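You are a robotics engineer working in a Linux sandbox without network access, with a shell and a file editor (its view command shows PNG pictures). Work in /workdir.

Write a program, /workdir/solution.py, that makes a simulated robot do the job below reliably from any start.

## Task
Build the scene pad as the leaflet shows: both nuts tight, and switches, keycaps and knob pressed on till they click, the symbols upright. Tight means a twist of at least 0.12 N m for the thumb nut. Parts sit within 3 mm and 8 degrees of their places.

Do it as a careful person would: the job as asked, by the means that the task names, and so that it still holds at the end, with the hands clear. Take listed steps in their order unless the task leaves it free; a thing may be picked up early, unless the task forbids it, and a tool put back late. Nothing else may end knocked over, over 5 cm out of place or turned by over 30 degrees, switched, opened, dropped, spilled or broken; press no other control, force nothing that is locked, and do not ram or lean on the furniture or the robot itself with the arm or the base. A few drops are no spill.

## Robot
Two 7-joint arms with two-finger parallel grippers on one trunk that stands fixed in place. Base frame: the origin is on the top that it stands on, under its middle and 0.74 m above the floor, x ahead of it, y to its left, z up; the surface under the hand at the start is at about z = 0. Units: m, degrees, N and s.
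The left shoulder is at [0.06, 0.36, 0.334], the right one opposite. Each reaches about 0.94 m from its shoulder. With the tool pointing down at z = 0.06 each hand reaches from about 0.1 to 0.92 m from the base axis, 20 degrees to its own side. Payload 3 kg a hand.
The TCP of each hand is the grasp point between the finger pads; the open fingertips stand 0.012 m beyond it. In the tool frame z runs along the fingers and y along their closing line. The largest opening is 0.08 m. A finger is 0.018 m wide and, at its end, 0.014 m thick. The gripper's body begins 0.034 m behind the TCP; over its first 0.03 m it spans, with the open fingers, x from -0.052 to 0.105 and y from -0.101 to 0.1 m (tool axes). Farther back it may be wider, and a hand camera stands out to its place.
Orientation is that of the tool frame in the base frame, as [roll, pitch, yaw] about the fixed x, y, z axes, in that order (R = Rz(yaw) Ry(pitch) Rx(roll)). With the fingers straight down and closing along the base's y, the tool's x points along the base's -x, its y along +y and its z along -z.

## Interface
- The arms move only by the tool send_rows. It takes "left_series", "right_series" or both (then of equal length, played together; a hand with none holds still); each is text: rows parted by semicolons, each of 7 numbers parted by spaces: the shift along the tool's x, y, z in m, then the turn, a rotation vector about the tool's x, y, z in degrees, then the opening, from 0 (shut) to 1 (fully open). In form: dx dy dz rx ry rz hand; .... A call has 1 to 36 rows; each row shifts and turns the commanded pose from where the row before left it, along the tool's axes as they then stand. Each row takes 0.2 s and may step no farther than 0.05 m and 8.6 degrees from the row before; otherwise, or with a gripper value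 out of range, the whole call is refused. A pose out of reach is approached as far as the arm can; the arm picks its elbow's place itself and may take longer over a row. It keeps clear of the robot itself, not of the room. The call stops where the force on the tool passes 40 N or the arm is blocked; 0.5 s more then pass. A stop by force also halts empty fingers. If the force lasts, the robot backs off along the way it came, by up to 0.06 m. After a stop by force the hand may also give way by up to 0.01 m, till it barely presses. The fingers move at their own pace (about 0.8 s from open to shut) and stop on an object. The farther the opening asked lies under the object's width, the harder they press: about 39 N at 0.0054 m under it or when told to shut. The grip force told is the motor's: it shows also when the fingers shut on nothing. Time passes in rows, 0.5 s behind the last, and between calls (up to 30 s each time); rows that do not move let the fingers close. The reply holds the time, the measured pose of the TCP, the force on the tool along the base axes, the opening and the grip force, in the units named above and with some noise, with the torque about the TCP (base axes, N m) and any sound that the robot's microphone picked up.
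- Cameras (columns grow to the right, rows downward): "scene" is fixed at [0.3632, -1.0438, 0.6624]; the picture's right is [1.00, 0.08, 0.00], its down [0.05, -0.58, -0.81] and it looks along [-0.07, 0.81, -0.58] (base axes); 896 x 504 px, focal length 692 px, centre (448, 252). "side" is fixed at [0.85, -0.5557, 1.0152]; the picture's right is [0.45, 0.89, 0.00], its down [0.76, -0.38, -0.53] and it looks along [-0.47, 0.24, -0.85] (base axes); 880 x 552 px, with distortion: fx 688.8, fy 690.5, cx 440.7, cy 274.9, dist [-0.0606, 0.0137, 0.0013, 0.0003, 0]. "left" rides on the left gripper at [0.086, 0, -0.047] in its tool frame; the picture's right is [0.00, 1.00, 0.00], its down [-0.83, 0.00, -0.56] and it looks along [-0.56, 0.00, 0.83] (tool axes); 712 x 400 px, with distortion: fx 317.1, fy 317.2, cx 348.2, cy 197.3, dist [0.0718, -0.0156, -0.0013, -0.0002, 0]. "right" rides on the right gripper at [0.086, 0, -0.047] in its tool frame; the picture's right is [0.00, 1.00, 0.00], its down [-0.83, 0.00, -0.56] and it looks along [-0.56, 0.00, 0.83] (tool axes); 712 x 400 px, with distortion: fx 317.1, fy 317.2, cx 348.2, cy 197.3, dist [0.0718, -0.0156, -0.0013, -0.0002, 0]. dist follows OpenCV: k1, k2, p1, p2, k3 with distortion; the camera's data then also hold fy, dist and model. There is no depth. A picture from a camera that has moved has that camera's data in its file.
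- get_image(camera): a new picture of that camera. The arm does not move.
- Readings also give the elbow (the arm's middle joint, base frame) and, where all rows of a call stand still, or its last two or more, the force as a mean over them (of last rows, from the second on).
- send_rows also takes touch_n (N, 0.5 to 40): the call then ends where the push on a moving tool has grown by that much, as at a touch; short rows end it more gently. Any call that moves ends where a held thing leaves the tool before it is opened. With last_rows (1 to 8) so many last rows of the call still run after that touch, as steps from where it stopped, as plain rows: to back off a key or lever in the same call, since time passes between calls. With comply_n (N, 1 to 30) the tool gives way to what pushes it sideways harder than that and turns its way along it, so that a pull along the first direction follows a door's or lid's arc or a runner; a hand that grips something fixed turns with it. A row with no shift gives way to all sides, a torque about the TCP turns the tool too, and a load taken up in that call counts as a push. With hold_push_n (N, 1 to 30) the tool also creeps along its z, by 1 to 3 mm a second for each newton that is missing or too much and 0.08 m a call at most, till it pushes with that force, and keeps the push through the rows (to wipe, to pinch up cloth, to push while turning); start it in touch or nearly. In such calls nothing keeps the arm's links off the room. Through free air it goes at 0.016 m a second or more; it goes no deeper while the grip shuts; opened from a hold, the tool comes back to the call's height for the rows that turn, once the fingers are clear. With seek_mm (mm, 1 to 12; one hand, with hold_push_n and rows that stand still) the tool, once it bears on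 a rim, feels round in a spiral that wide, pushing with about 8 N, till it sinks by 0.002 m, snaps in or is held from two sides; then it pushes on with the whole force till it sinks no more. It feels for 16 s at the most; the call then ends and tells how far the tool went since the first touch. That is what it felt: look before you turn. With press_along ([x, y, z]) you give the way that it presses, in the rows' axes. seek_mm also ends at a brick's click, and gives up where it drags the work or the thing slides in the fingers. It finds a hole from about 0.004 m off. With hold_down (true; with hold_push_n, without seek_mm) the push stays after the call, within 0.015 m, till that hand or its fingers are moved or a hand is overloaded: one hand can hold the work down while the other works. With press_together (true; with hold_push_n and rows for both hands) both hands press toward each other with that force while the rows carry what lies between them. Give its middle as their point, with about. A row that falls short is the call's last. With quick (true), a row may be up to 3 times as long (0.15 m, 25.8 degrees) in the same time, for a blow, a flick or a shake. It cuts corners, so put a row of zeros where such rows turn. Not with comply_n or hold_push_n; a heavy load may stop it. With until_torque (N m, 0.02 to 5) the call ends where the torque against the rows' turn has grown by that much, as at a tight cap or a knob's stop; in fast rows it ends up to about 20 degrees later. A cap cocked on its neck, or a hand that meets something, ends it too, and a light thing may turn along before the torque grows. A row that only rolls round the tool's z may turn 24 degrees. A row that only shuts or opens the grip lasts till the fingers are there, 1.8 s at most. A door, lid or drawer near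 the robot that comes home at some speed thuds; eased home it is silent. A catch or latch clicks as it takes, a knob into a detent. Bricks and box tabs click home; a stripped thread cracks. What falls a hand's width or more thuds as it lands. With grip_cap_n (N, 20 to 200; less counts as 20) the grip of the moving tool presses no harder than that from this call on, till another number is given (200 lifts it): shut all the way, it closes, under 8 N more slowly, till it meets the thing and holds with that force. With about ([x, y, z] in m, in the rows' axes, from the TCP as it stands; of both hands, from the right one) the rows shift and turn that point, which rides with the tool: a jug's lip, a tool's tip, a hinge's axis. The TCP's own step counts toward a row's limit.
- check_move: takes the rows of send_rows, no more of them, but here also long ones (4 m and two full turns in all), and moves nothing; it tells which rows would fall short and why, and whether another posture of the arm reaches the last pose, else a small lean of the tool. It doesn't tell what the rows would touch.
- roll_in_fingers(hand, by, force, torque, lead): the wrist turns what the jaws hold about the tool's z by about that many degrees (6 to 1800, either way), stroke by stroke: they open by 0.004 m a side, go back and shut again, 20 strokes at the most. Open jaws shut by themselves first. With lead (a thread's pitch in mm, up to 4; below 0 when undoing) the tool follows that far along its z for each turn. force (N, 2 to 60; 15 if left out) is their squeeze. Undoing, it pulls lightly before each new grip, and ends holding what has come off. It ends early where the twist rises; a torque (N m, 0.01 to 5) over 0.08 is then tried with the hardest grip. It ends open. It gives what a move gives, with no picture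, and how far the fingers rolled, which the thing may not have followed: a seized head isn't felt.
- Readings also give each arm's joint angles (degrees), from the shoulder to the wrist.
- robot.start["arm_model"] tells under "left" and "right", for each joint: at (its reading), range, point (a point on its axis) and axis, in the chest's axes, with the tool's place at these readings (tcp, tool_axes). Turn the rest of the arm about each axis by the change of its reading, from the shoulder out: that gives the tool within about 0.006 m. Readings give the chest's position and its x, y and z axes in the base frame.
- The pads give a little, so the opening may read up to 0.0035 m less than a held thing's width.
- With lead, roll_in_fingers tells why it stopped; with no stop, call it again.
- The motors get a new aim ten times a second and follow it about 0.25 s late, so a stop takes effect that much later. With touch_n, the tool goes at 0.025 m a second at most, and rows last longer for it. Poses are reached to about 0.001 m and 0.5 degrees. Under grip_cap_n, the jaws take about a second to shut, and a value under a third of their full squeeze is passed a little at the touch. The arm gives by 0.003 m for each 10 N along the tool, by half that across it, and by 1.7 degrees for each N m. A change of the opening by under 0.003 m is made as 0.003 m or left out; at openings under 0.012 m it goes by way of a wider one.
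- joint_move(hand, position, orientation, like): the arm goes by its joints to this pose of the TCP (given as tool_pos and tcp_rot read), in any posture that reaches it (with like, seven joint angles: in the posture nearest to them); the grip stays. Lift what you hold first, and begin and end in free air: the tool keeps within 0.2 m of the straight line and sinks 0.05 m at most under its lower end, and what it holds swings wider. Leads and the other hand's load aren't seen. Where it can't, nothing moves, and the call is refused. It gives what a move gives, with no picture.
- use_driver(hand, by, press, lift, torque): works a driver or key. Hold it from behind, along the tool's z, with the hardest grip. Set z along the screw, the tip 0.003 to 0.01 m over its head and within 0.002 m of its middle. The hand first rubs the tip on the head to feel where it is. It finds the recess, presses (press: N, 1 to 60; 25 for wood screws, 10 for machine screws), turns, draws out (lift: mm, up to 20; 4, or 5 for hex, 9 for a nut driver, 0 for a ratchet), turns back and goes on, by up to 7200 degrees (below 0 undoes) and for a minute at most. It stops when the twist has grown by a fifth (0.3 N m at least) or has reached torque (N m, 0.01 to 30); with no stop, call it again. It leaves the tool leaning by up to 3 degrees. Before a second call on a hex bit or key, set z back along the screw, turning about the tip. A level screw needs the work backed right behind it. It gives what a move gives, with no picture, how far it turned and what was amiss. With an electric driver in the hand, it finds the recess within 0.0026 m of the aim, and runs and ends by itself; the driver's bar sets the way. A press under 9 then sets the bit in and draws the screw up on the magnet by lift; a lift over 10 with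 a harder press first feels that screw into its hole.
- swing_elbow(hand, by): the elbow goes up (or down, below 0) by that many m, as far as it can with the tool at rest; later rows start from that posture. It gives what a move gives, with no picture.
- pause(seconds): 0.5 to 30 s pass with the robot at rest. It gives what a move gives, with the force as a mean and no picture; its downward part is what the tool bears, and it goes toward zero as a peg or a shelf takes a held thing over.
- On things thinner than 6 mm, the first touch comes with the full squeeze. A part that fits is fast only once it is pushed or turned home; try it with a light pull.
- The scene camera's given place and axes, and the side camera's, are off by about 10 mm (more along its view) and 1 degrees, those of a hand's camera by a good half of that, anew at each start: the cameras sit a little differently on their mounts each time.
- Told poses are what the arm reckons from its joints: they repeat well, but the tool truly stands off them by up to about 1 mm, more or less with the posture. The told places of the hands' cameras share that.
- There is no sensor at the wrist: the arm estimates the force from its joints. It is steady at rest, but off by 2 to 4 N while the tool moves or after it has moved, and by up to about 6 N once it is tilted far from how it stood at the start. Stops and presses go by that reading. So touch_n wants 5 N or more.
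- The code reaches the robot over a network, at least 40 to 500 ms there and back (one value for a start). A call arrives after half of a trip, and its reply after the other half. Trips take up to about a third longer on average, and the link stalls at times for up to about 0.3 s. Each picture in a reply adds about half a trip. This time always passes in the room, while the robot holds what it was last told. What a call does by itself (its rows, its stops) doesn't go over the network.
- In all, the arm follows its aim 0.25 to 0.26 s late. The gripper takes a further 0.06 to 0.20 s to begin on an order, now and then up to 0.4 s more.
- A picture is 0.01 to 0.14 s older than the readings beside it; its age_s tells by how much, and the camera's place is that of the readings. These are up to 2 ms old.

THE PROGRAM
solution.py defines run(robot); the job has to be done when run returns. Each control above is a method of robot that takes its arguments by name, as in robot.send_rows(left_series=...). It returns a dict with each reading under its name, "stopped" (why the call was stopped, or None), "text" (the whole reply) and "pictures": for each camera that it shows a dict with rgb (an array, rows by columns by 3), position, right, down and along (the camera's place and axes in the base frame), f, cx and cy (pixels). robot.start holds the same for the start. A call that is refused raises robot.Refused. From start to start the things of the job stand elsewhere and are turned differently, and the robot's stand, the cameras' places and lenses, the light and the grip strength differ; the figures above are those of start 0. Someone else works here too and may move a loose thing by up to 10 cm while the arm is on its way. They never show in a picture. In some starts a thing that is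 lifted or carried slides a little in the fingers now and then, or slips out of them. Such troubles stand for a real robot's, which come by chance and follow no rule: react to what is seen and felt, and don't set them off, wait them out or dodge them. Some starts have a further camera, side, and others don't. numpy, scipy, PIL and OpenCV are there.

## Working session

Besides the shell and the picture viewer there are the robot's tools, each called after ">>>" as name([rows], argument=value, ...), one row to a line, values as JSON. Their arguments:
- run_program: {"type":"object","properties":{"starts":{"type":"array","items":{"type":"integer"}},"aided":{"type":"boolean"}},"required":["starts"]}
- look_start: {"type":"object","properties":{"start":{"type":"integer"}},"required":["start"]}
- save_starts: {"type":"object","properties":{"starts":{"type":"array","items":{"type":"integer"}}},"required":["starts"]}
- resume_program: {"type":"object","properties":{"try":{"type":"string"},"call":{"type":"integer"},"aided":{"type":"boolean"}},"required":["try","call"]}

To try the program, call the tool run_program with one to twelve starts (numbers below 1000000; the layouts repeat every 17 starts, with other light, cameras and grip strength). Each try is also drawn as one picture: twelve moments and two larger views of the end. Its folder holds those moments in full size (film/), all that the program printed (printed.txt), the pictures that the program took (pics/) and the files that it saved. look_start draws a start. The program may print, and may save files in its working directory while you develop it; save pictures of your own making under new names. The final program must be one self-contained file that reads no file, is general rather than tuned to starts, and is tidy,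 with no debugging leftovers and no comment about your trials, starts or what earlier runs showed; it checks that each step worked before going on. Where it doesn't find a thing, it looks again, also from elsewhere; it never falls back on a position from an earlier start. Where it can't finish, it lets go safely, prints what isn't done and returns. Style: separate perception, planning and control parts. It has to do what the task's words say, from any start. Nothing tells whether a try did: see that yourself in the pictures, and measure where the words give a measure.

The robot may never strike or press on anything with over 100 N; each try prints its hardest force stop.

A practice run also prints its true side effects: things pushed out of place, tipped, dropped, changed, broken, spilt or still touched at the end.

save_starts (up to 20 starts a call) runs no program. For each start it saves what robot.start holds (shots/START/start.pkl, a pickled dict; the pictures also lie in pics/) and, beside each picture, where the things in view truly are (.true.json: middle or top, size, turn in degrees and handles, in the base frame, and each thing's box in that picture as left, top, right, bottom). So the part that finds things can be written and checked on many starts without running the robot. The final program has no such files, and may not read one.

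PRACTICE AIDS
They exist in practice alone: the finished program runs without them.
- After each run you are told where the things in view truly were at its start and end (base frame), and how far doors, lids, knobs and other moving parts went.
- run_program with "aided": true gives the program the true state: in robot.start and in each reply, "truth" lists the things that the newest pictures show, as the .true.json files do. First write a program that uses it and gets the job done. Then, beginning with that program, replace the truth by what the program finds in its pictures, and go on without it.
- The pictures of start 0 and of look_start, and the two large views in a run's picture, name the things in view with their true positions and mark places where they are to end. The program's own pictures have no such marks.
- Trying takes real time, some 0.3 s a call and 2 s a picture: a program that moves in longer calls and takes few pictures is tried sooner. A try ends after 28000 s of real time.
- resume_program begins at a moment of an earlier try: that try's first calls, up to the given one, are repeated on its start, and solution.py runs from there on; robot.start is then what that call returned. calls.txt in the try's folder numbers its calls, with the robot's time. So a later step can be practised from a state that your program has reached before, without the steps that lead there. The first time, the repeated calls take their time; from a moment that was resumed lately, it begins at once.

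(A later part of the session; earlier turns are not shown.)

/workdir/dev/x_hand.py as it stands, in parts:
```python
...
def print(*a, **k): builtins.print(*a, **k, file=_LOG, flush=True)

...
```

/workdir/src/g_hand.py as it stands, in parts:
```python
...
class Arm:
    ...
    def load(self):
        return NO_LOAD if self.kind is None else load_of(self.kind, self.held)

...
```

```bash
cd /workdir; ls shots | head -30 | tr '\n' ' '; f=$(ls shots/17/pics/*side*.true.json shots/17/pics/*scene*.true.json 2>/dev/null | head -1); python - "$f" <<'E'
import json,sys
d=json.load(open(sys.argv[1])); L=d if isinstance(d,list) else d.get('things',d)
for t in L[:5]: print(t)
E
cat dev/truth.py | head -30; grep -h "< screw\|roll_in" runs/043_start22/log.txt | sed -E 's/ q \[[^]]*\]//' | cut -c1-260
```

```text
0 1 10 11 12 13 14 15 16 17 18 19 2 20 21 22 23 24 25 26 27 28 29 3 30 31 32 33 34 35 {'name': 'scene pad board', 'centre': [0.399, -0.084, 0.012], 'size': [0.16, 0.058, 0.026], 'yaw': -39.0, 'tilt': 4, 'foot_top_z': [-0.003, 0.027], 'box': [531, 262, 607, 331]}
{'name': 'switch plate', 'centre': [0.204, 0.007, 0.015], 'size': [0.16, 0.058, 0.005], 'yaw': -23.0, 'tilt': 0, 'foot_top_z': [0.012, 0.017], 'box': [455, 201, 533, 251]}
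{'name': 'thumb nut', 'centre': [0.428, -0.256, 0.006], 'size': [0.018, 0.018, 0.011], 'yaw': 136.0, 'tilt': 0, 'foot_top_z': [0.0, 0.011], 'box': [514, 356, 528, 370]}
{'name': 'thumb nut', 'centre': [0.505, -0.188, 0.006], 'size': [0.018, 0.018, 0.011], 'yaw': 92.0, 'tilt': 0, 'foot_top_z': [0.0, 0.011], 'box': [592, 351, 607, 366]}
{'name': 'key switch', 'centre': [0.317, -0.329, 0.008], 'size': [0.016, 0.016, 0.015], 'yaw': -54.0, 'tilt': 0, 'foot_top_z': [0.0, 0.015], 'box': [411, 353, 423, 366]}
import json,glob,numpy as np
def truth(s):
    out=[]
    for f in sorted(glob.glob(f'/workdir/shots/{s}/pics/*.true.json')):
        for t in json.load(open(f))['things']:
            if not any(o['name']==t['name'] and np.allclose(o['centre'],t['centre'],atol=0.003) for o in out): out.append(t)
    return out
if __name__=='__main__':
    for s in range(17):
        T=truth(s)
        print(s,' | '.join('%s %.3f %.3f z%.0f %d t%d'%(t['name'].split()[-1],*t['centre'][:2],t['centre'][2]*1e3,t['yaw'],t['tilt']) for t in T if t['name'] in('scene pad base','scene pad board','switch plate','leaflet','parts rest')), len(T))
   #163 298.8 l roll_in_fingers {'by': 450, 'lead': 0.8, 'torque': 0.2, 'force': 40} [286.3, -78.8, 42.4] [179.2, 0.3, 30.1]  F [0.5, 0.0, -1.1] Mz 0.06 gap 26.6 fingers rolled: 450.0 / strokes: 4
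< screw (450.0000, ) 0.1s
   #165 329.7 l roll_in_fingers {'by': 450, 'lead': 0.8, 'torque': 0.2, 'force': 40} [286.2, -78.3, 40.2] [-180.0, -0.2, -59.9]  F [0.5, -0.5, -1.3] Mz -0.04 gap 27.4 fingers rolled: 450.0 / strokes: 4
< screw (450.0000, ) 0.1s
   #167 369.6 l roll_in_fingers {'by': 450, 'lead': 0.8, 'torque': 0.2, 'force': 40} [287.0, -77.6, 38.7] [180.0, 0.1, 29.5]  F [0.9, 1.2, -0.5] Mz 0.04 gap 27.7 fingers rolled: 450.0 / strokes: 4
< screw (450.0000, ) 0.1s
   #169 401.1 l roll_in_fingers {'by': 450, 'lead': 0.8, 'torque': 0.2, 'force': 40} [289.2, -77.4, 38.3] [180.0, 0.0, -61.1]  F [0.6, 0.5, -1.6] Mz 0.12 gap 27.7 fingers rolled: 450.0 / strokes: 4
< screw (450.0000, ) 0.1s
   #171 437.4 l roll_in_fingers {'by': 450, 'lead': 0.8, 'torque': 0.2, 'force': 40} [287.5, -78.1, 36.7] [-180.0, 0.2, -5.5]  F [-0.4, 0.0, -1.8] Mz 0.07 gap 27.7 fingers rolled: 346.0 / strokes: 4 / stopped: the twist at the wrist rose to the torque asked fo
< screw (346.0000, the twist at the wrist rose to the torque asked for) 0.1s
   #173 450.5 l roll_in_fingers {'by': 450, 'lead': 0.8, 'torque': 0.2, 'force': 40} [286.8, -79.7, 37.4] [180.0, 0.3, -9.0]  F [1.2, 0.4, -1.8] Mz 0.20 gap 26.3 fingers rolled: 2.0 / strokes: 2 / stopped: the twist at the wrist rose to the torque asked for
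< screw (2.0000, the twist at the wrist rose to the torque asked for) 0.0s
   #175 460.5 l roll_in_fingers {'by': 90, 'lead': 0.8, 'torque': 0.3, 'force': 40} [287.7, -79.5, 38.0] [-179.9, 0.1, -98.8]  F [0.4, 0.5, -1.9] Mz 0.08 gap 26.6 fingers rolled: 90.0 / strokes: 2
< screw (90.0000, ) 0.0s
```

```bash
cd /workdir; ls; wc -l src/*.py; ls runs | tail -5; cat build.py
```

```text
build.py
dev
pics
runs
shots
solution.py
src
start0
tmp
   126 src/a_head.py
   251 src/b_sight.py
   170 src/c_shapes.py
   207 src/c_spot.py
   140 src/c_watch.py
   111 src/d_kin.py
   157 src/e_room.py
   214 src/f_grasp.py
   226 src/g_hand.py
   496 src/h_job.py
  2098 total
043_start22
043_start23
043_start24
043_start25
043_start26
import glob, sys
files = sorted(glob.glob('/workdir/src/*.py')) + ['/workdir/dev/' + a for a in sys.argv[1:]]
text = ''.join(open(f).read() for f in files)
compile(text, 'solution.py', 'exec')
open('/workdir/solution.py', 'w').write(text)
print(len(text.splitlines()), 'lines')
```

```bash
cd /workdir; cat src/h_job.py
```

```text
# ======================================================================================================
# The job
# ======================================================================================================

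THREAD_PITCH = 0.8 * MM
ROW_MARGIN = 5.5 * MM                                       # how far the fingers can open between the rows of keys
NUDGES = 0.5 * MM * np.array([(0, 0), (1, 0), (-1, 0), (0, 1), (0, -1), (2, 0), (-2, 0), (1, 1), (-1, -1), (1, -1), (-1, 1),
                              (3, 0), (-3, 0), (2, 1), (-2, -1), (2, -1), (-2, 1)])


class Job:
    def __init__(self, robot):
        self.link = Link(robot)
        self.room = Room([Arm(self.link, side) for side in SIDES])
        self.arm = self.room.arms[0]                        # the one at work; the other waits on its perch
        self.calibrated = []
        self.dice = np.random.default_rng(0)
        self.bench = self.planner = None
        self.setbacks = 0

    @property
    def arms(self):
        """The arms that can be used, the one at work first; only that one while it holds something."""
        return [self.arm] if self.arm.kind else sorted(self.calibrated, key=lambda arm: arm is not self.arm)

    # ---- getting about -------------------------------------------------------------------------------

    def lift_clear(self):
        clear = hovering(self.arm.kind, self.arm.aim)
        if clear[2, 3] > self.arm.aim[2, 3] + 5 * MM:
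            self.arm.move(clear, 0.015)

    def park(self):
        self.lift_clear()
        self.arm.travel(self.room, PERCH, self.dice)

    def go(self, arm, q):
        if arm is not self.arm:
            self.park()
            self.arm = arm
        self.lift_clear()
        arm.travel(self.room, q, self.dice)

    def go_over(self, arm, kind, tool):
        self.room.clutter = None
        q, _ = self.room.posture(arm, hovering(kind, tool), tool, arm.load)
        if q is None:
            raise NoWay(f"the place of the {kind.name} is out of reach")
        self.go(arm, q)

    # ---- looking -------------------------------------------------------------------------------------

    def picture(self, arm):
        """A view with the held part, the robot and the leaflet marked as hiding the rest."""
        view = arm.look()
        if arm.kind:
            self.watch_hold(view)
            view.hide(box_corners(view.tool @ arm.held, arm.kind.size, MM))
        view.hide_balls(self.room.in_the_way(arm, arm.q), 2 * MM)
        if self.bench:
            view.hide(leaflet_corners(self.bench.leaflet), 8)
        return view

    def look(self):
        view = self.picture(self.arm)
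        self.bench.note(view)
        return view

    def look_at(self, point, distance):
        outlook = self.planner.outlook(self.arms, point, distance)
        try:
            if outlook:
                self.go(*outlook)
                return self.look()
        except NoWay:
            return None

    def get_bearings(self):
        """Finds the leaflet and the base from high up."""
        for arm in self.room.arms:
            arm.rise(0.06)
        views = []
        for roll in (0, 50, -50, 0):
            for arm in sorted(self.room.arms, key=lambda arm: -arm.pose[0, 3]):
                arm.travel(self.room, PERCH + roll * np.eye(7)[6], self.dice)
            views += [self.picture(arm) for arm in self.room.arms]
            leaflet, base = find_leaflet_and_base(views)
            if leaflet is not None and base is not None:
                break
        else:
            raise Setback("the base or the leaflet wasn't found")
        for arm in self.room.arms:
            arm.travel(self.room, PERCH, self.dice)
        self.room.furnish(leaflet, base[:3, 1])
        self.bench = Bench(leaflet, base)
        self.planner = Planner(self.room, self.bench)
        for view in views:
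            self.bench.note_sheets(view.without(leaflet_corners(leaflet)))

    def calibrate(self, arm):
        """Learns from the bare base how the camera sits on the hand."""
        views, mounts = [], []
        for q in self.planner.calibration_postures(arm):
            self.go(arm, q)
            views.append(self.picture(arm))
            mounts.append(place_of(inv(arm.told_pose) @ views[-1].told))
            if len(views) == 1 and not self.bench.track_pad(views, wide=True):
                raise Setback("the base wasn't seen again")
        found = camera_fix_and_base(views, level(*place_of(self.bench.pad)[:2], 0, yaw_of(self.bench.pad)))
        if found is None:
            raise Setback(f"the views of the {arm.side} camera don't agree")
        arm.camera_fix, self.bench.pad = found
        arm.mount, arm.reading_fix = frame(np.mean(mounts[:4], 0), MOUNT[:3, :3]), np.eye(4)
        with suppress(NoWay):
            self.feel_deck(arm)
        for view in views:
            view.fix = arm.camera_fix
            self.bench.note(view)
        self.calibrated.append(arm)

    def feel_deck(self, arm):
        """Touches the base, and so learns how high over the fingertips the camera is."""
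        touching = self.planner.easiest(arm, [self.bench.pad @ level(0, 0, DECK_Z, yaw) @ TIPS_TO_TOOL for yaw in (0, 180)])
        self.go_over(arm, NUT, touching)
        arm.grip(0)
        arm.move(raised(touching, 8 * MM), 0.02)
        if arm.touch(touching[2, 3] - 6 * MM):
            arm.table_z = tips_of(arm.pose)[2] - DECK_Z
            view = self.picture(arm)
            base = settle(base_edges, [view], self.bench.pad, (3 * MM, 3 * MM, 3 * MM, 0.2, 0.2, 1), (12, 8, 5, 3, 2, 1.5))
            error = (inv(base.pose) @ view.tool @ shift(z=FINGERTIP))[2, 3] - DECK_Z
            if base.support > 0.5 and abs(error) < 2.5 * MM:
                arm.camera_fix = inv(MOUNT) @ shift(z=-error) @ MOUNT @ arm.camera_fix
        self.lift_clear()
        arm.grip(0.04)

    def examine(self, kind, lead):
        """The pose of the part that was seen at the lead, from a close look, or None."""
        view = self.look_at(place_of(lead), 0.24 if kind.name in SHEET_COLOURS else 0.16)
        leads = [pose for pose in self.bench.leads(kind, unlikely=True) if apart(pose, lead) < 0.03]
        if view:
            sighting = discover(kind, view.before_robot(), min(leads, key=partial(apart, lead), default=lead))
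            if sighting.support > kind.sure:
                return sighting.pose

    def find(self, kind):
        """The pose of a loose part of this kind; searches the table outward from the pad if none is known."""
        for _ in range(2):
            doubted = []
            while True:
                leads = [lead for lead in self.bench.leads(kind, unlikely=not len(self.bench.unseen))
                         if all(apart(lead, other) > 0.015 for other in doubted)]
                if leads:
                    part = self.examine(kind, leads[0])
                    if part is not None:
                        return part
                    doubted.append(leads[0])
                elif len(self.bench.unseen):
                    self.look_at(self.bench.next_to_search(), 0.32)
                else:
                    break
            self.bench.search_anew()
        raise Setback(f"no {kind.name} was found")

    def see_again(self, kind, part):
        sighting = locate(kind, self.look().before_robot(), part)
        if sighting.support < 0.85 * kind.sure:
            raise Setback(f"the {kind.name} isn't where it was")
        return sighting.pose

    def watch_hold(self, view):
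        """Measures the held part in the fingers, where it may have slid down."""
        arm, kind, held = self.arm, self.arm.kind, view.tool @ self.arm.held
        sheet = kind.name in SHEET_COLOURS
        sighting = recognise(kind, view, held, (2 * MM, 2 * MM, MM, 2, 2, 2) if sheet else (MM, MM, 0.2 * MM, 0.2, 0.2, 1))
        if sighting.support < kind.sure + 0.13 or kind is KNOB:
            spreads = (2 * MM, 2 * MM, 2 * MM, 4, 4, 4) if sheet else (0.4 * MM, 0.4 * MM, MM, 2, 2, 2)
            slid = best(recognise(kind, view, raised(held, -depth * MM), spreads) for depth in range(-4, 14))
            if slid.support > sighting.support + (0 if sheet else 0.15):
                sighting = slid
        arm.held_well = sighting.support > 0.85 * kind.sure
        if arm.held_well:
            arm.held = inv(view.tool) @ sighting.pose

    def watch_pad(self, earlier=()):
        """Measures the held part and the pad in a new view, which is returned."""
        view = self.picture(self.arm)
        if not self.arm.held_well:
            raise Setback(f"the {self.arm.kind.name} doesn't sit well in the fingers")
        if not self.bench.track_pad([*earlier, view]) and not self.bench.track_pad([view], wide=True):
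            self.find_pad()
            raise Setback("the pad wasn't where it had been")
        return view

    def find_pad(self):
        for distance in (0.22, 0.36):
            view = self.look_at(place_of(self.bench.pad), distance)
            if view and (self.bench.track_pad([view]) or self.bench.track_pad([view], wide=True)):
                return
        raise Setback("the pad wasn't found")

    def left_in_seat(self, seat):
        """The pose of a small part that an earlier try has left standing in the seat, or None."""
        view = self.look_at(place_of(self.bench.pad @ seat.pose), 0.15)
        if view and self.bench.track_pad([view]):
            sighting = best(settle(shape, [view], raised(self.bench.pad @ seat.pose, height), (MM, MM, 2 * MM, 3, 3, 4))
                            for shape in (seat.edges, seat.kind.marks) for height in np.arange(0, seat.entry + 2 * MM, 2 * MM))
            if sighting.support > seat.kind.sure + 0.1:
                return sighting.pose

    # ---- taking and putting down ---------------------------------------------------------------------

    def take(self, kind, part, plan):
        arm, sheet = plan.arm, kind.name in SHEET_COLOURS
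        self.go_over(arm, kind, part @ plan.grip)
        arm.grip(opening_for(kind))
        part = self.see_again(kind, part)
        tool = part @ plan.grip
        near = backed(tool, max(0.026 if kind is BOARD else 0.018, 0.06 - (plan.grip @ MOUNT)[2, 3]))
        if not arm.can_reach(near, raised(tool, 2 * MM), tool):
            raise NoWay(f"the {arm.side} hand can't get at the {kind.name} this way")
        arm.move(near, 0.02)
        part = self.see_again(kind, part)
        tool = part @ plan.grip
        landing = raised(tool, 3 * MM)
        arm.move(backed(landing, 0.015), 0.02)
        arm.steer(backed(landing, 0.013), 0.8 * MM)
        if tilt_of(tool) > 5:
            arm.touch(landing[2, 3], backed)
        over_table = lowest_point(plan.grip)
        arm.touch(tool[2, 3] - (0 if sheet else over_table + 4 * MM))
        error = arm.pose[2, 3] - tool[2, 3] + (0 if sheet else over_table)
        if error > 3 * MM:
            raise NoWay(f"the fingers met something at the {kind.name}")
        if not sheet:                                       # the table that was felt gives the part's true height
            part = raised(part, error)
            arm.table_z = part[2, 3]
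            arm.rise(over_table + 0.3 * MM)
        self.close_on(kind, part)
        self.bench.taken(kind, part)
        arm.move(backed(raised(arm.aim, 5 * MM), 7 * MM), 4 * MM)
        self.lift_clear()
        self.picture(arm)

    def close_on(self, kind, part):
        arm, opening = self.arm, self.arm.opening
        arm.grip(0)
        if not -5 * MM < arm.gap - kind.width < 0.4 * kind.size[0]:
            arm.grip(opening)
            raise NoWay(f"the fingers missed the {kind.name}")
        arm.kind, arm.held, arm.held_gap = kind, inv(arm.pose) @ part, arm.gap
        if kind.name not in SHEET_COLOURS:
            arm.held[1, 3] = 0.0

    def retake(self, seat, part):
        """Takes hold of a part that stands in its seat, which also sets it straight."""
        plan = self.planner.at_seat(self.arms, seat)
        part = self.bench.pad @ level(*apply(inv(self.bench.pad), place_of(part)))
        self.go_over(plan.arm, seat.kind, part @ plan.grip)
        self.arm.grip(seat.kind.width + ROW_MARGIN)
        self.arm.steer(raised(part @ plan.grip, 0.014), 0.5 * MM)
        self.arm.touch((part @ plan.grip)[2, 3])
        self.close_on(seat.kind, part)

    def release(self, kind, margin):
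        self.arm.kind = None
        self.arm.grip(kind.width + margin)

    def set_down(self, goal):
        """Puts the held part on the table."""
        arm, kind = self.arm, self.arm.kind
        tool = goal @ inv(arm.held)
        self.go_over(arm, kind, tool)
        self.look()
        if not fingers_clear(tool, opening_for(kind), self.bench.clutter()):
            raise Setback("the free spot is taken")
        tool = goal @ inv(arm.held)
        arm.move(raised(tool, 0.025), 0.02)
        borne = arm.touch(tool[2, 3] - 5 * MM)
        part = arm.pose @ arm.held
        if not borne or part[2, 3] > goal[2, 3] + (0.016 if kind.name in SHEET_COLOURS else 0.008):
            self.bench.laid_down(KNOB, part)                # the part that is most easily overlooked
            raise Setback("the spot isn't bare table")
        self.release(kind, 0.012)
        self.bench.laid_down(kind, part)
        self.lift_clear()

    def put_aside(self):
        arm = self.arm
        self.lift_clear()
        plans = self.planner.aside(arm.kind, [Plan(0, arm, inv(arm.held), None)])
        if not plans:
            raise Setback(f"there is no room to put the {arm.kind.name} down")
        self.set_down(plans[0].goal)

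    # ---- fitting -------------------------------------------------------------------------------------

    def insert(self, seat, goal):
        """Lowers the held part into its seat as far as it goes lightly."""
        arm, sheet = self.arm, seat.kind.name in SHEET_COLOURS

        def over_seat(height):
            return raised(self.bench.pad @ goal @ inv(arm.held), height)

        self.go_over(arm, seat.kind, over_seat(0))
        if sheet:                                           # step aside, since the sheet hides the pad
            arm.move(frame(-0.08 * self.bench.pad[:3, 1] * np.sign(self.bench.pad[:3, 1] @ arm.aim[:3, 0] + 0.5)) @ arm.aim, 0.02)
        overview = self.watch_pad()
        arm.move(hovering(seat.kind, over_seat(0)), 0.02)
        arm.move(over_seat(seat.entry + 0.015), 0.02)
        arm.move(over_seat(seat.entry + 3 * MM), 4 * MM)
        drift = np.zeros(3)
        for nudge in NUDGES:
            for _ in range(2):
                self.watch_pad([overview] if sheet else [])
                target, before = frame(-drift) @ over_seat(seat.entry + 3 * MM) @ shift(*nudge), arm.aim
                arm.steer(target, lever=0.1 if sheet else 0.01)
                if norm(place_of(arm.aim) - place_of(before)) < 1.5 * MM:
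                    break
            start = arm.pose
            arm.touch(start[2, 3] - self.over_home(seat) - MM)
            if self.over_home(seat) < seat.entered:
                return
            drift = np.clip(tips_of(arm.pose) - tips_of(start), -0.5 * MM, 0.5 * MM) * [1, 1, 0]
            arm.rise(start[2, 3] - arm.pose[2, 3], 4 * MM)
        raise Setback(f"the {seat.label} didn't go in")

    def over_home(self, seat):
        """How far the held part is over its place."""
        return (self.arm.pose @ self.arm.held)[2, 3] - self.arm.table_z - seat.pose[2, 3]

    def screw_tight(self, seat):
        """Turns the held nut down its stud till it has resisted twice, and then a little more."""
        arm, height, stops = self.arm, self.over_home(seat), 0
        home = place_of(raised(arm.pose @ arm.held, -height))

        def line_up():                                      # the hand drifts from stroke to stroke
            arm.move(raised(level(*home, yaw_of(arm.pose @ DOWN)) @ NUT.grips[0] @ TIPS_TO_TOOL, max(height, 0.0)), 2 * MM)

        if arm.held[2, 3] - FINGERTIP - NUT.grips[0][2, 3] > 1.5 * MM:
            self.release(NUT, ROW_MARGIN)
            line_up()
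        arm.kind = None
        while stops < 2:
            turned, reason = arm.screw(450, THREAD_PITCH, 0.2)
            height -= THREAD_PITCH * turned / 360
            if reason and "twist" not in reason or height < -3.5 * MM:
                raise Setback(f"the {seat.label} doesn't get tight")
            stops += bool(reason)
            line_up()
        if height > 2.5 * MM:
            arm.screw(-720, -THREAD_PITCH, 0.3)
            raise Setback(f"the {seat.label} jammed on its way down")
        arm.screw(90, THREAD_PITCH, 0.3)

    def press_top(self, seat, height):
        """Presses with the shut fingers on a part that stands that far over its place."""
        arm = self.arm
        top = self.bench.pad @ seat.pose
        top[2, 3] = arm.table_z + seat.pose[2, 3] + height + seat.kind.size[2]
        top = top @ turn("z", round(yaw_of(inv(top) @ arm.pose @ DOWN) / 180) * 180) @ TIPS_TO_TOOL
        arm.rise(top[2, 3] + 0.01 - arm.pose[2, 3], 5 * MM)
        arm.grip(0)
        arm.steer(raised(top, 0.007), 0.5 * MM)
        arm.touch(top[2, 3] - height - 2 * MM)
        arm.press(37, 0.012)

    def fasten(self, seat, clicks):
        """Makes the part, which the fingers hold in its seat, fast; the fingers let go of it in any case."""
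        arm, kind, height = self.arm, seat.kind, self.over_home(seat)
        try:
            if kind.name in SHEET_COLOURS:
                arm.press(9, 0.02)
                if self.over_home(seat) > 2.2 * MM:
                    raise Setback(f"the {seat.label} doesn't lie flat")
            elif kind is NUT:
                self.screw_tight(seat)
            elif kind is not SWITCH and self.link.clicks == clicks:
                arm.press(24, height + MM)
        finally:
            self.release(kind, 0.012 if kind.name in SHEET_COLOURS else ROW_MARGIN)
        if kind.name not in SHEET_COLOURS and kind is not NUT:
            if self.link.clicks == clicks:
                self.press_top(seat, height)
            if self.link.clicks == clicks:
                raise Setback(f"the {seat.label} didn't click")

    def try_to_take(self, kind, part, plan):
        """Tells whether the part was taken; a way that doesn't work isn't planned again."""
        try:
            self.take(kind, part, plan)
        except NoWay as setback:
            if self.arm.kind:
                raise
            print(f"Trying another way, as {setback}.")
            self.planner.failed.append((plan.arm, part @ plan.grip))
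        return self.arm.kind is not None

    def move_aside(self, kind, part, plans):
        if self.try_to_take(kind, part, plans[0]):
            self.set_down(plans[0].goal)

    def make_room(self, part):
        """Moves the nearest loose part that can be taken away from this one."""
        for kind, lead in self.bench.neighbours(part):
            neighbour = self.examine(kind, lead)
            plans = [] if neighbour is None else self.planner.out_of_corner(self.arms, kind, neighbour)
            if plans:
                return self.move_aside(kind, neighbour, plans)
        self.planner.failed.clear()
        raise Setback("a part lies out of reach")

    def fetch(self, seat):
        """Takes a part for the seat, by way of a free spot if it lies awkwardly. Returns its goal in the pad."""
        kind = seat.kind
        for attempt in range(16):
            part = self.find(kind)
            direct = self.planner.to_seat(self.arms, part, seat)
            cost = direct[0].cost if direct else np.inf
            detours = self.planner.out_of_corner(self.arms, kind, part) if cost > EASY + 20 * attempt else []
            if detours and detours[0].cost < cost - 15:
                self.move_aside(kind, part, detours)
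            elif direct:
                fair = [plan for plan in direct if plan.cost < cost + 40]
                plan = fair[self.setbacks % len(fair)]
                if self.try_to_take(kind, part, plan):
                    return plan.goal
            else:
                self.make_room(part)
        raise Setback(f"the {kind.name} couldn't be taken")

    def mount(self, seat):
        kind = seat.kind
        part = self.left_in_seat(seat) if self.setbacks and kind.name not in SHEET_COLOURS else None
        if part is None:
            goal = self.fetch(seat)
        else:
            self.retake(seat, part)
            goal = seat.pose
        clicks = self.link.clicks
        if part is None or kind is not NUT or self.over_home(seat) > seat.entered:
            self.insert(seat, goal)
        self.fasten(seat, clicks)
        self.bench.mounted.append(seat)

    # ---- the whole -----------------------------------------------------------------------------------

    def recover(self):
        if self.arm.kind:
            self.put_aside()
        self.lift_clear()

    def persist(self, action, *arguments, tries=7):
        """Tries again after each setback, with empty fingers; raises the last one if nothing helps."""
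        for self.setbacks in range(tries):
            try:
                if self.setbacks:
                    self.recover()
                return action(*arguments)
            except Setback as setback:
                print(f"Setback: {setback}.")
                if isinstance(setback, Dropped):
                    self.bench.dropped(setback.kind, setback.place)
                if self.setbacks == tries - 1:
                    raise

    def build(self):
        self.get_bearings()
        for arm in self.room.arms:
            with suppress(Setback):
                self.persist(self.calibrate, arm, tries=3)
        if not self.calibrated:
            raise Setback("no camera could be calibrated")
        for seat in SEATS:
            self.persist(self.mount, seat)

    def finish(self):
        """Puts down what is still held, takes the hands away and tells what isn't done."""
        if self.bench:
            with suppress(Setback):
                self.persist(self.recover, tries=3)
            with suppress(Setback):
                self.persist(self.park, tries=3)
        missing = [seat.label for seat in SEATS if not self.bench or seat not in self.bench.mounted]
        print(f"Not done: {', '.join(missing)}." if missing else "The scene pad is built.")


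def run(robot):
    job = Job(robot)
    try:
        job.build()
    except Setback as setback:
        print(f"Giving up: {setback}.")
    job.finish()
```

```bash
cd /workdir; cat src/a_head.py src/c_shapes.py
```

```text
"""Builds the scene pad with two arms, guided by the hand cameras.

The file has five parts: the product and rigid motions, perception, planning, control, and the job.
Lengths are in m and angles in degrees; poses are 4x4 matrices in the base frame unless named otherwise.
"""
import copy
import itertools
from collections import namedtuple
from contextlib import suppress
from functools import cached_property, partial, reduce

import cv2
import numpy as np
from numpy.linalg import inv, norm
from scipy.ndimage import gaussian_filter, gaussian_filter1d, uniform_filter1d
from scipy.spatial import ConvexHull
from scipy.spatial.distance import cdist
from scipy.spatial.transform import Rotation

MM = 1e-3
SIDES = ("left", "right")

# ======================================================================================================
# The product. Pad frame: origin on the table under the base's middle, x to the right and y to the back
# as the leaflet's view from above shows it (the orange stripe is at the front).
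# ======================================================================================================

DECK_Z = 14 * MM
BOARD_THICK = 1.6 * MM
PLATE_THICK = 5 * MM
PLATE_Z = DECK_Z + BOARD_THICK + PLATE_THICK
SHEET = (160 * MM, 58 * MM)                                 # length and width of both board and plate
STUDS = [(-70 * MM, 12 * MM), (70 * MM, 12 * MM)]
STUD_TOP = 34 * MM
SHAFT = (38 * MM, 0.0)
SHAFT_TOP = 37 * MM
KEYS = {
    "record": (-42 * MM, 17.5 * MM), "play": (-18 * MM, 17.5 * MM), "pause": (6 * MM, 17.5 * MM),
    "stop": (-42 * MM, -17.5 * MM), "plus": (-18 * MM, -17.5 * MM), "minus": (6 * MM, -17.5 * MM),
}
SWITCH_Z = PLATE_Z - 5 * MM                                 # underside of a switch that is home
LEAFLET_WIDTH, LEAFLET_HEIGHT, LEAFLET_LEAN, LEAFLET_DEPTH = 0.42, 0.265, 0.134, 0.193


# ======================================================================================================
# Rigid motions
# ======================================================================================================

def frame(position=(0.0, 0.0, 0.0), rotation=np.eye(3)):
    pose = np.eye(4)
    pose[:3, :3], pose[:3, 3] = rotation, position
    return pose


def shift(x=0.0, y=0.0, z=0.0):
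    return frame((x, y, z))


def turn(axis, degrees):
    """Rotation about "x", "y" or "z"; an array of angles gives an array of poses."""
    angle = np.radians(degrees)
    i, j = {"x": (1, 2), "y": (2, 0), "z": (0, 1)}[axis]
    pose = np.tile(np.eye(4), np.shape(angle) + (1, 1))
    pose[..., i, i] = pose[..., j, j] = np.cos(angle)
    pose[..., j, i], pose[..., i, j] = np.sin(angle), -np.sin(angle)
    return pose


def level(x, y, z=0.0, yaw=0.0):
    return shift(x, y, z) @ turn("z", yaw)


def twist(step):
    """The pose of a shift and a rotation vector, as six numbers."""
    return frame(step[:3], cv2.Rodrigues(np.radians(np.asarray(step[3:6], float)))[0])


def untwist(pose):
    return np.r_[pose[:3, 3], Rotation.from_matrix(pose[:3, :3]).as_rotvec(degrees=True)]


def blend(a, b, share):
    return a @ twist(share * untwist(inv(a) @ b))


def apply(pose, points):
    return np.asarray(points) @ pose[:3, :3].T + pose[:3, 3]


def place_of(pose):
    return pose[:3, 3]


def yaw_of(pose):
    return np.degrees(np.arctan2(pose[1, 0], pose[0, 0]))


def tilt_of(pose):
    return np.degrees(np.arccos(min(1.0, abs(pose[2, 2]))))


def apart(a, b):
    """Level distance between two poses."""
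    return norm(a[:2, 3] - b[:2, 3])


def raised(pose, height):
    return shift(z=height) @ pose


def backed(tool, height):
    """The pose that is that much higher, back along the fingers."""
    return tool @ shift(z=height / min(tool[2, 2], -0.5))


def wrap(degrees, period=360):
    return (degrees + period / 2) % period - period / 2


def unit(vectors):
    return vectors / (norm(vectors, axis=-1, keepdims=True) + 1e-12)


DOWN = turn("y", 180)                                       # fingers down, the camera looking along +x
FINGERTIP = 12.4 * MM                                       # how far the fingers reach beyond the TCP
FULL_OPENING = 0.08


# ------------------------------------------------------------------------------------------------------
# The things' edges as an eye sees them, in frames with the origin under each thing's middle
# ------------------------------------------------------------------------------------------------------

def base_edges(eye):
    return join(outline(rectangle(175.3, 75.7, z=7.4), DARK, 4, eye, 4),
                outline(rectangle(155.7, 43.9, z=14), LIGHT, 4, eye, 1),
                outline(rectangle(160.1, 4.3, y=-34.4, z=8.7), ORANGE, 4))


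def covered_base_edges(eye):
    return join(outline(rectangle(175.3, 75.7, z=7.4), DARK, 4, eye, 4),
                outline(rectangle(160.1, 4.3, y=-34.4, z=8.7), ORANGE, 4))


def leaflet_corners(pose):
    half, depth = LEAFLET_WIDTH / 2, LEAFLET_DEPTH
    return apply(pose, [(x, y, z) for x in (-half, half) for y, z in ((0, 0), (depth, 0), (LEAFLET_LEAN, LEAFLET_HEIGHT))])


def leaflet_edges(eye):
    face = leaflet_corners(np.eye(4))[[0, 3, 5, 2]]
    return strokes(face, np.roll(face, -1, 0), face.mean(0), LIGHT, 12)


def sheet_edges(thickness, hue, eye):
    edges = silhouette(rectangle(160, 58), rectangle(160, 58, z=thickness), hue, 4, eye)
    return pick(edges, (np.abs(edges.at[:, :2]) < np.array(SHEET) / 2 - 4 * MM).any(1))


def board_edges(eye):
    holes = [outline(circle(6, x / MM, y / MM, 1.6, 10)[::-1], GREEN, 3, eye) for x, y in STUDS]
    encoder = silhouette(square(12, 38, 0, 1.6), square(12, 38, 0, 8), -GREEN, 3, eye)
    return join(sheet_edges(1.6, GREEN, eye), encoder, *holes)


def plate_edges(eye):
    holes = [outline(square(14.1, x / MM, y / MM, 5)[::-1], ORANGE, 3, eye, 1.5) for x, y in KEYS.values()]
    holes += [outline(circle(5.5, x / MM, y / MM, 5, 10)[::-1], ORANGE, 3, eye) for x, y in STUDS]
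    return join(sheet_edges(5, ORANGE, eye), outline(square(15.2, 38, 0, 5)[::-1], ORANGE, 3, eye, 1.5), *holes)


def nut_edges(eye):
    return join(silhouette(circle(17.35, z=2.2), circle(17.35, z=11), YELLOW, 3, eye),
                outline(circle(5.6, z=11, count=10), DARK, 3))


def nut_marks(eye):
    return join(outline(circle(17.2, z=11), SHINY, 3), outline(circle(5.6, z=11, count=16), DARK, 3))


def seated_nut_edges(eye):
    return join(silhouette(circle(17.35, z=2.2), circle(17.35, z=11), GREEN, 3, eye, False),
                outline(circle(5, z=12, count=10), BLUE, 3))


def near_sides(side, z, hue, eye):
    """The sides of a square that face the eye; the hue is that of their outer neighbour against them."""
    return outline(square(side, z=z)[::-1], hue, 1.5, eye, 1.5)


def stem_edges(eye):
    red = outline(square(6.65, z=11.5), RED, 1.2, inset=0.6)
    return pick(red, red.at[:, :2] @ unit(eye[:2]) > -MM)


def switch_edges(eye):
    return join(stem_edges(eye), outline(square(12.7, z=11.4), LIGHT, 1.5, inset=1), near_sides(15.6, 4.9, DARK, eye),
                near_sides(13.6, 1.1, LIGHT, eye))


def switch_marks(eye):
    return join(stem_edges(eye), near_sides(12.7, 11.5, SHINY, eye), near_sides(15.6, 4.9, DARK, eye))


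def seated_switch_edges(eye):
    return join(stem_edges(eye), outline(square(12.7, z=11.4), SHINY, 1.5, inset=1), near_sides(15.6, 5, ORANGE, eye))


PLUS = np.array([(x * c - y * s, x * s + y * c, 10) for c, s in ((1, 0), (0, 1), (-1, 0), (0, -1))
                 for x, y in ((4.85, -1.4), (4.85, 1.4), (1.4, 1.4))]) * MM
# For each cap: the hue of its body against grey, the hue of its symbol against its body, and the symbol.
CAP_LOOKS = {
    "record": (RED, (0, 0.5, 0.5), [circle(8.6, z=10, count=16)]),
    "play": (GREEN, LIGHT, [np.array([(-3.3, -4.75, 10), (4.9, 0, 10), (-3.3, 4.75, 10)]) * MM]),
    "pause": (YELLOW, -YELLOW / 2, [rectangle(2.5, 8.6, x, z=10) for x in (-2.3, 2.3)]),
    "stop": (DARK, LIGHT, [square(7.5, z=10)]),
    "plus": (BLUE, LIGHT, [PLUS]),
    "minus": (-GREEN / 2 + BLUE * 0.8, LIGHT, [rectangle(9.6, 2.75, z=10)]),
}


def symbol_edges(name, eye):
    _, ink, symbol = CAP_LOOKS[name]
    return join(*(outline(corners, ink, 1.3, inset=0.5) for corners in symbol))


def cap_edges(name, eye):
    return join(silhouette(square(17.8), square(15.3, z=9.4), CAP_LOOKS[name][0], 1.5, eye), symbol_edges(name, eye))


def knob_edges(eye):
    side = silhouette(circle(19.8, count=72), circle(19.8, z=15.2, count=72), SHINY, 0.85, eye)
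    return join(outline(circle(18.3, z=16, count=66), SHINY, 0.85), pick(side, side.at[:, 2] < 15 * MM))


# A kind of part: its edges, those of them that show against any background, the support that a true sighting
# has at least, its width between the fingers, its box, the number of turns about its axis that leave it the
# same, the places of the fingertips on it, and the height at which the fingers have to cover it.
Kind = namedtuple("Kind", "name edges marks sure width size turns grips waist", defaults=[0.0])


def small_kind(name, edges, marks, sure, width, height, turns, tips, waist):
    grips = [level(0, 0, tips * MM, yaw) for yaw in range(0, 360, 30 if turns == 12 else 90)]
    return Kind(name, edges, marks, sure, width * MM, np.array([width, width, height]) * MM, turns, grips, waist * MM)


BOARD = Kind("board", board_edges, board_edges, 0.42, 12 * MM, np.array([*SHEET, BOARD_THICK]), 1,
             [level(*SHAFT, 2.8 * MM, yaw) for yaw in (90, -90)])
PLATE = Kind("plate", plate_edges, plate_edges, 0.42, SHEET[1], np.array([*SHEET, PLATE_THICK]), 1,
             [level(0, 0, 0.5 * MM, yaw) @ shift(-22 * MM) for yaw in (0, 180)])
NUT = small_kind("nut", nut_edges, nut_marks, 0.52, 17.4, 11, 12, 4.5, 7)
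SWITCH = small_kind("switch", switch_edges, switch_marks, 0.48, 15.6, 15, 4, 3, 5.4)
KNOB = small_kind("knob", knob_edges, knob_edges, 0.48, 20, 16, 12, 4, 9)
CAPS = {name: small_kind(name, partial(cap_edges, name), partial(symbol_edges, name), 0.55, 18, 10, turns, 0.7, 1.5)
        for name, turns in zip(KEYS, (4, 1, 2, 4, 4, 2))}
SMALL_KINDS = {kind.name: kind for kind in (NUT, SWITCH, KNOB, *CAPS.values())}
SHEET_COLOURS = {"board": "green", "plate": "orange"}

# A place in the pad: the part's edges and pose there, how high over it the part can first touch, and under
# which height it has found its way in.
Seat = namedtuple("Seat", "label kind edges pose entry entered")
SEATS = (
    [Seat("board", BOARD, board_edges, shift(z=DECK_Z), 20 * MM, 12 * MM),
     Seat("plate", PLATE, plate_edges, shift(z=PLATE_Z - PLATE_THICK), 18.4 * MM, 11 * MM)]
    + [Seat(f"{side} nut", NUT, seated_nut_edges, shift(*stud, PLATE_Z), 13.4 * MM, 7.5 * MM)
       for side, stud in zip(SIDES, STUDS)]
    + [Seat(f"{name} switch", SWITCH, seated_switch_edges, shift(*key, SWITCH_Z), 6 * MM, 3.6 * MM)
       for name, key in KEYS.items()]
    + [Seat(f"{name} cap", CAPS[name], partial(symbol_edges, name), shift(*key, 27.1 * MM), 4 * MM, 2.9 * MM)
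       for name, key in KEYS.items()]
    + [Seat("knob", KNOB, knob_edges, shift(*SHAFT, 27 * MM), 10 * MM, 8 * MM)])


def unhidden(edges, eye, corners):
    """Those of the edges that no upright box with these corners hides from the eye."""
    ends = (np.array([corners.min(0), corners.max(0)])[:, None] - edges.at) / (eye - edges.at + 1e-9)
    return pick(edges, np.maximum(ends.min(0).max(1), 0) >= ends.max(0).min(1))


def built_edges(seats, eye):
    """The plate and the small parts on it, in the pad's frame."""
    shaft = box_corners(shift(*SHAFT), (6 * MM, 6 * MM, SHAFT_TOP))
    sets = []
    for seat in (seat for seat in seats[1:] if seat.kind is not NUT):
        edges = moved(seat.pose, seat.edges(eye - place_of(seat.pose)))
        if seat.kind is PLATE:                              # the base's stripe blurs the plate's front edge
            edges = unhidden(pick(edges, edges.at[:, 1] > MM - SHEET[1] / 2), eye, shaft)
        for other in seats[2:]:
            if other is not seat:
                edges = unhidden(edges, eye, box_corners(other.pose, other.kind.size, 0.3 * MM))
        sets.append(edges)
    return join(*sets)


def box_corners(pose, size, margin=0.0):
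    length, width, height = np.asarray(size) / MM + margin / MM * np.array([2, 2, 1])
    return apply(pose, np.r_[rectangle(length, width), rectangle(length, width, z=height)])
```

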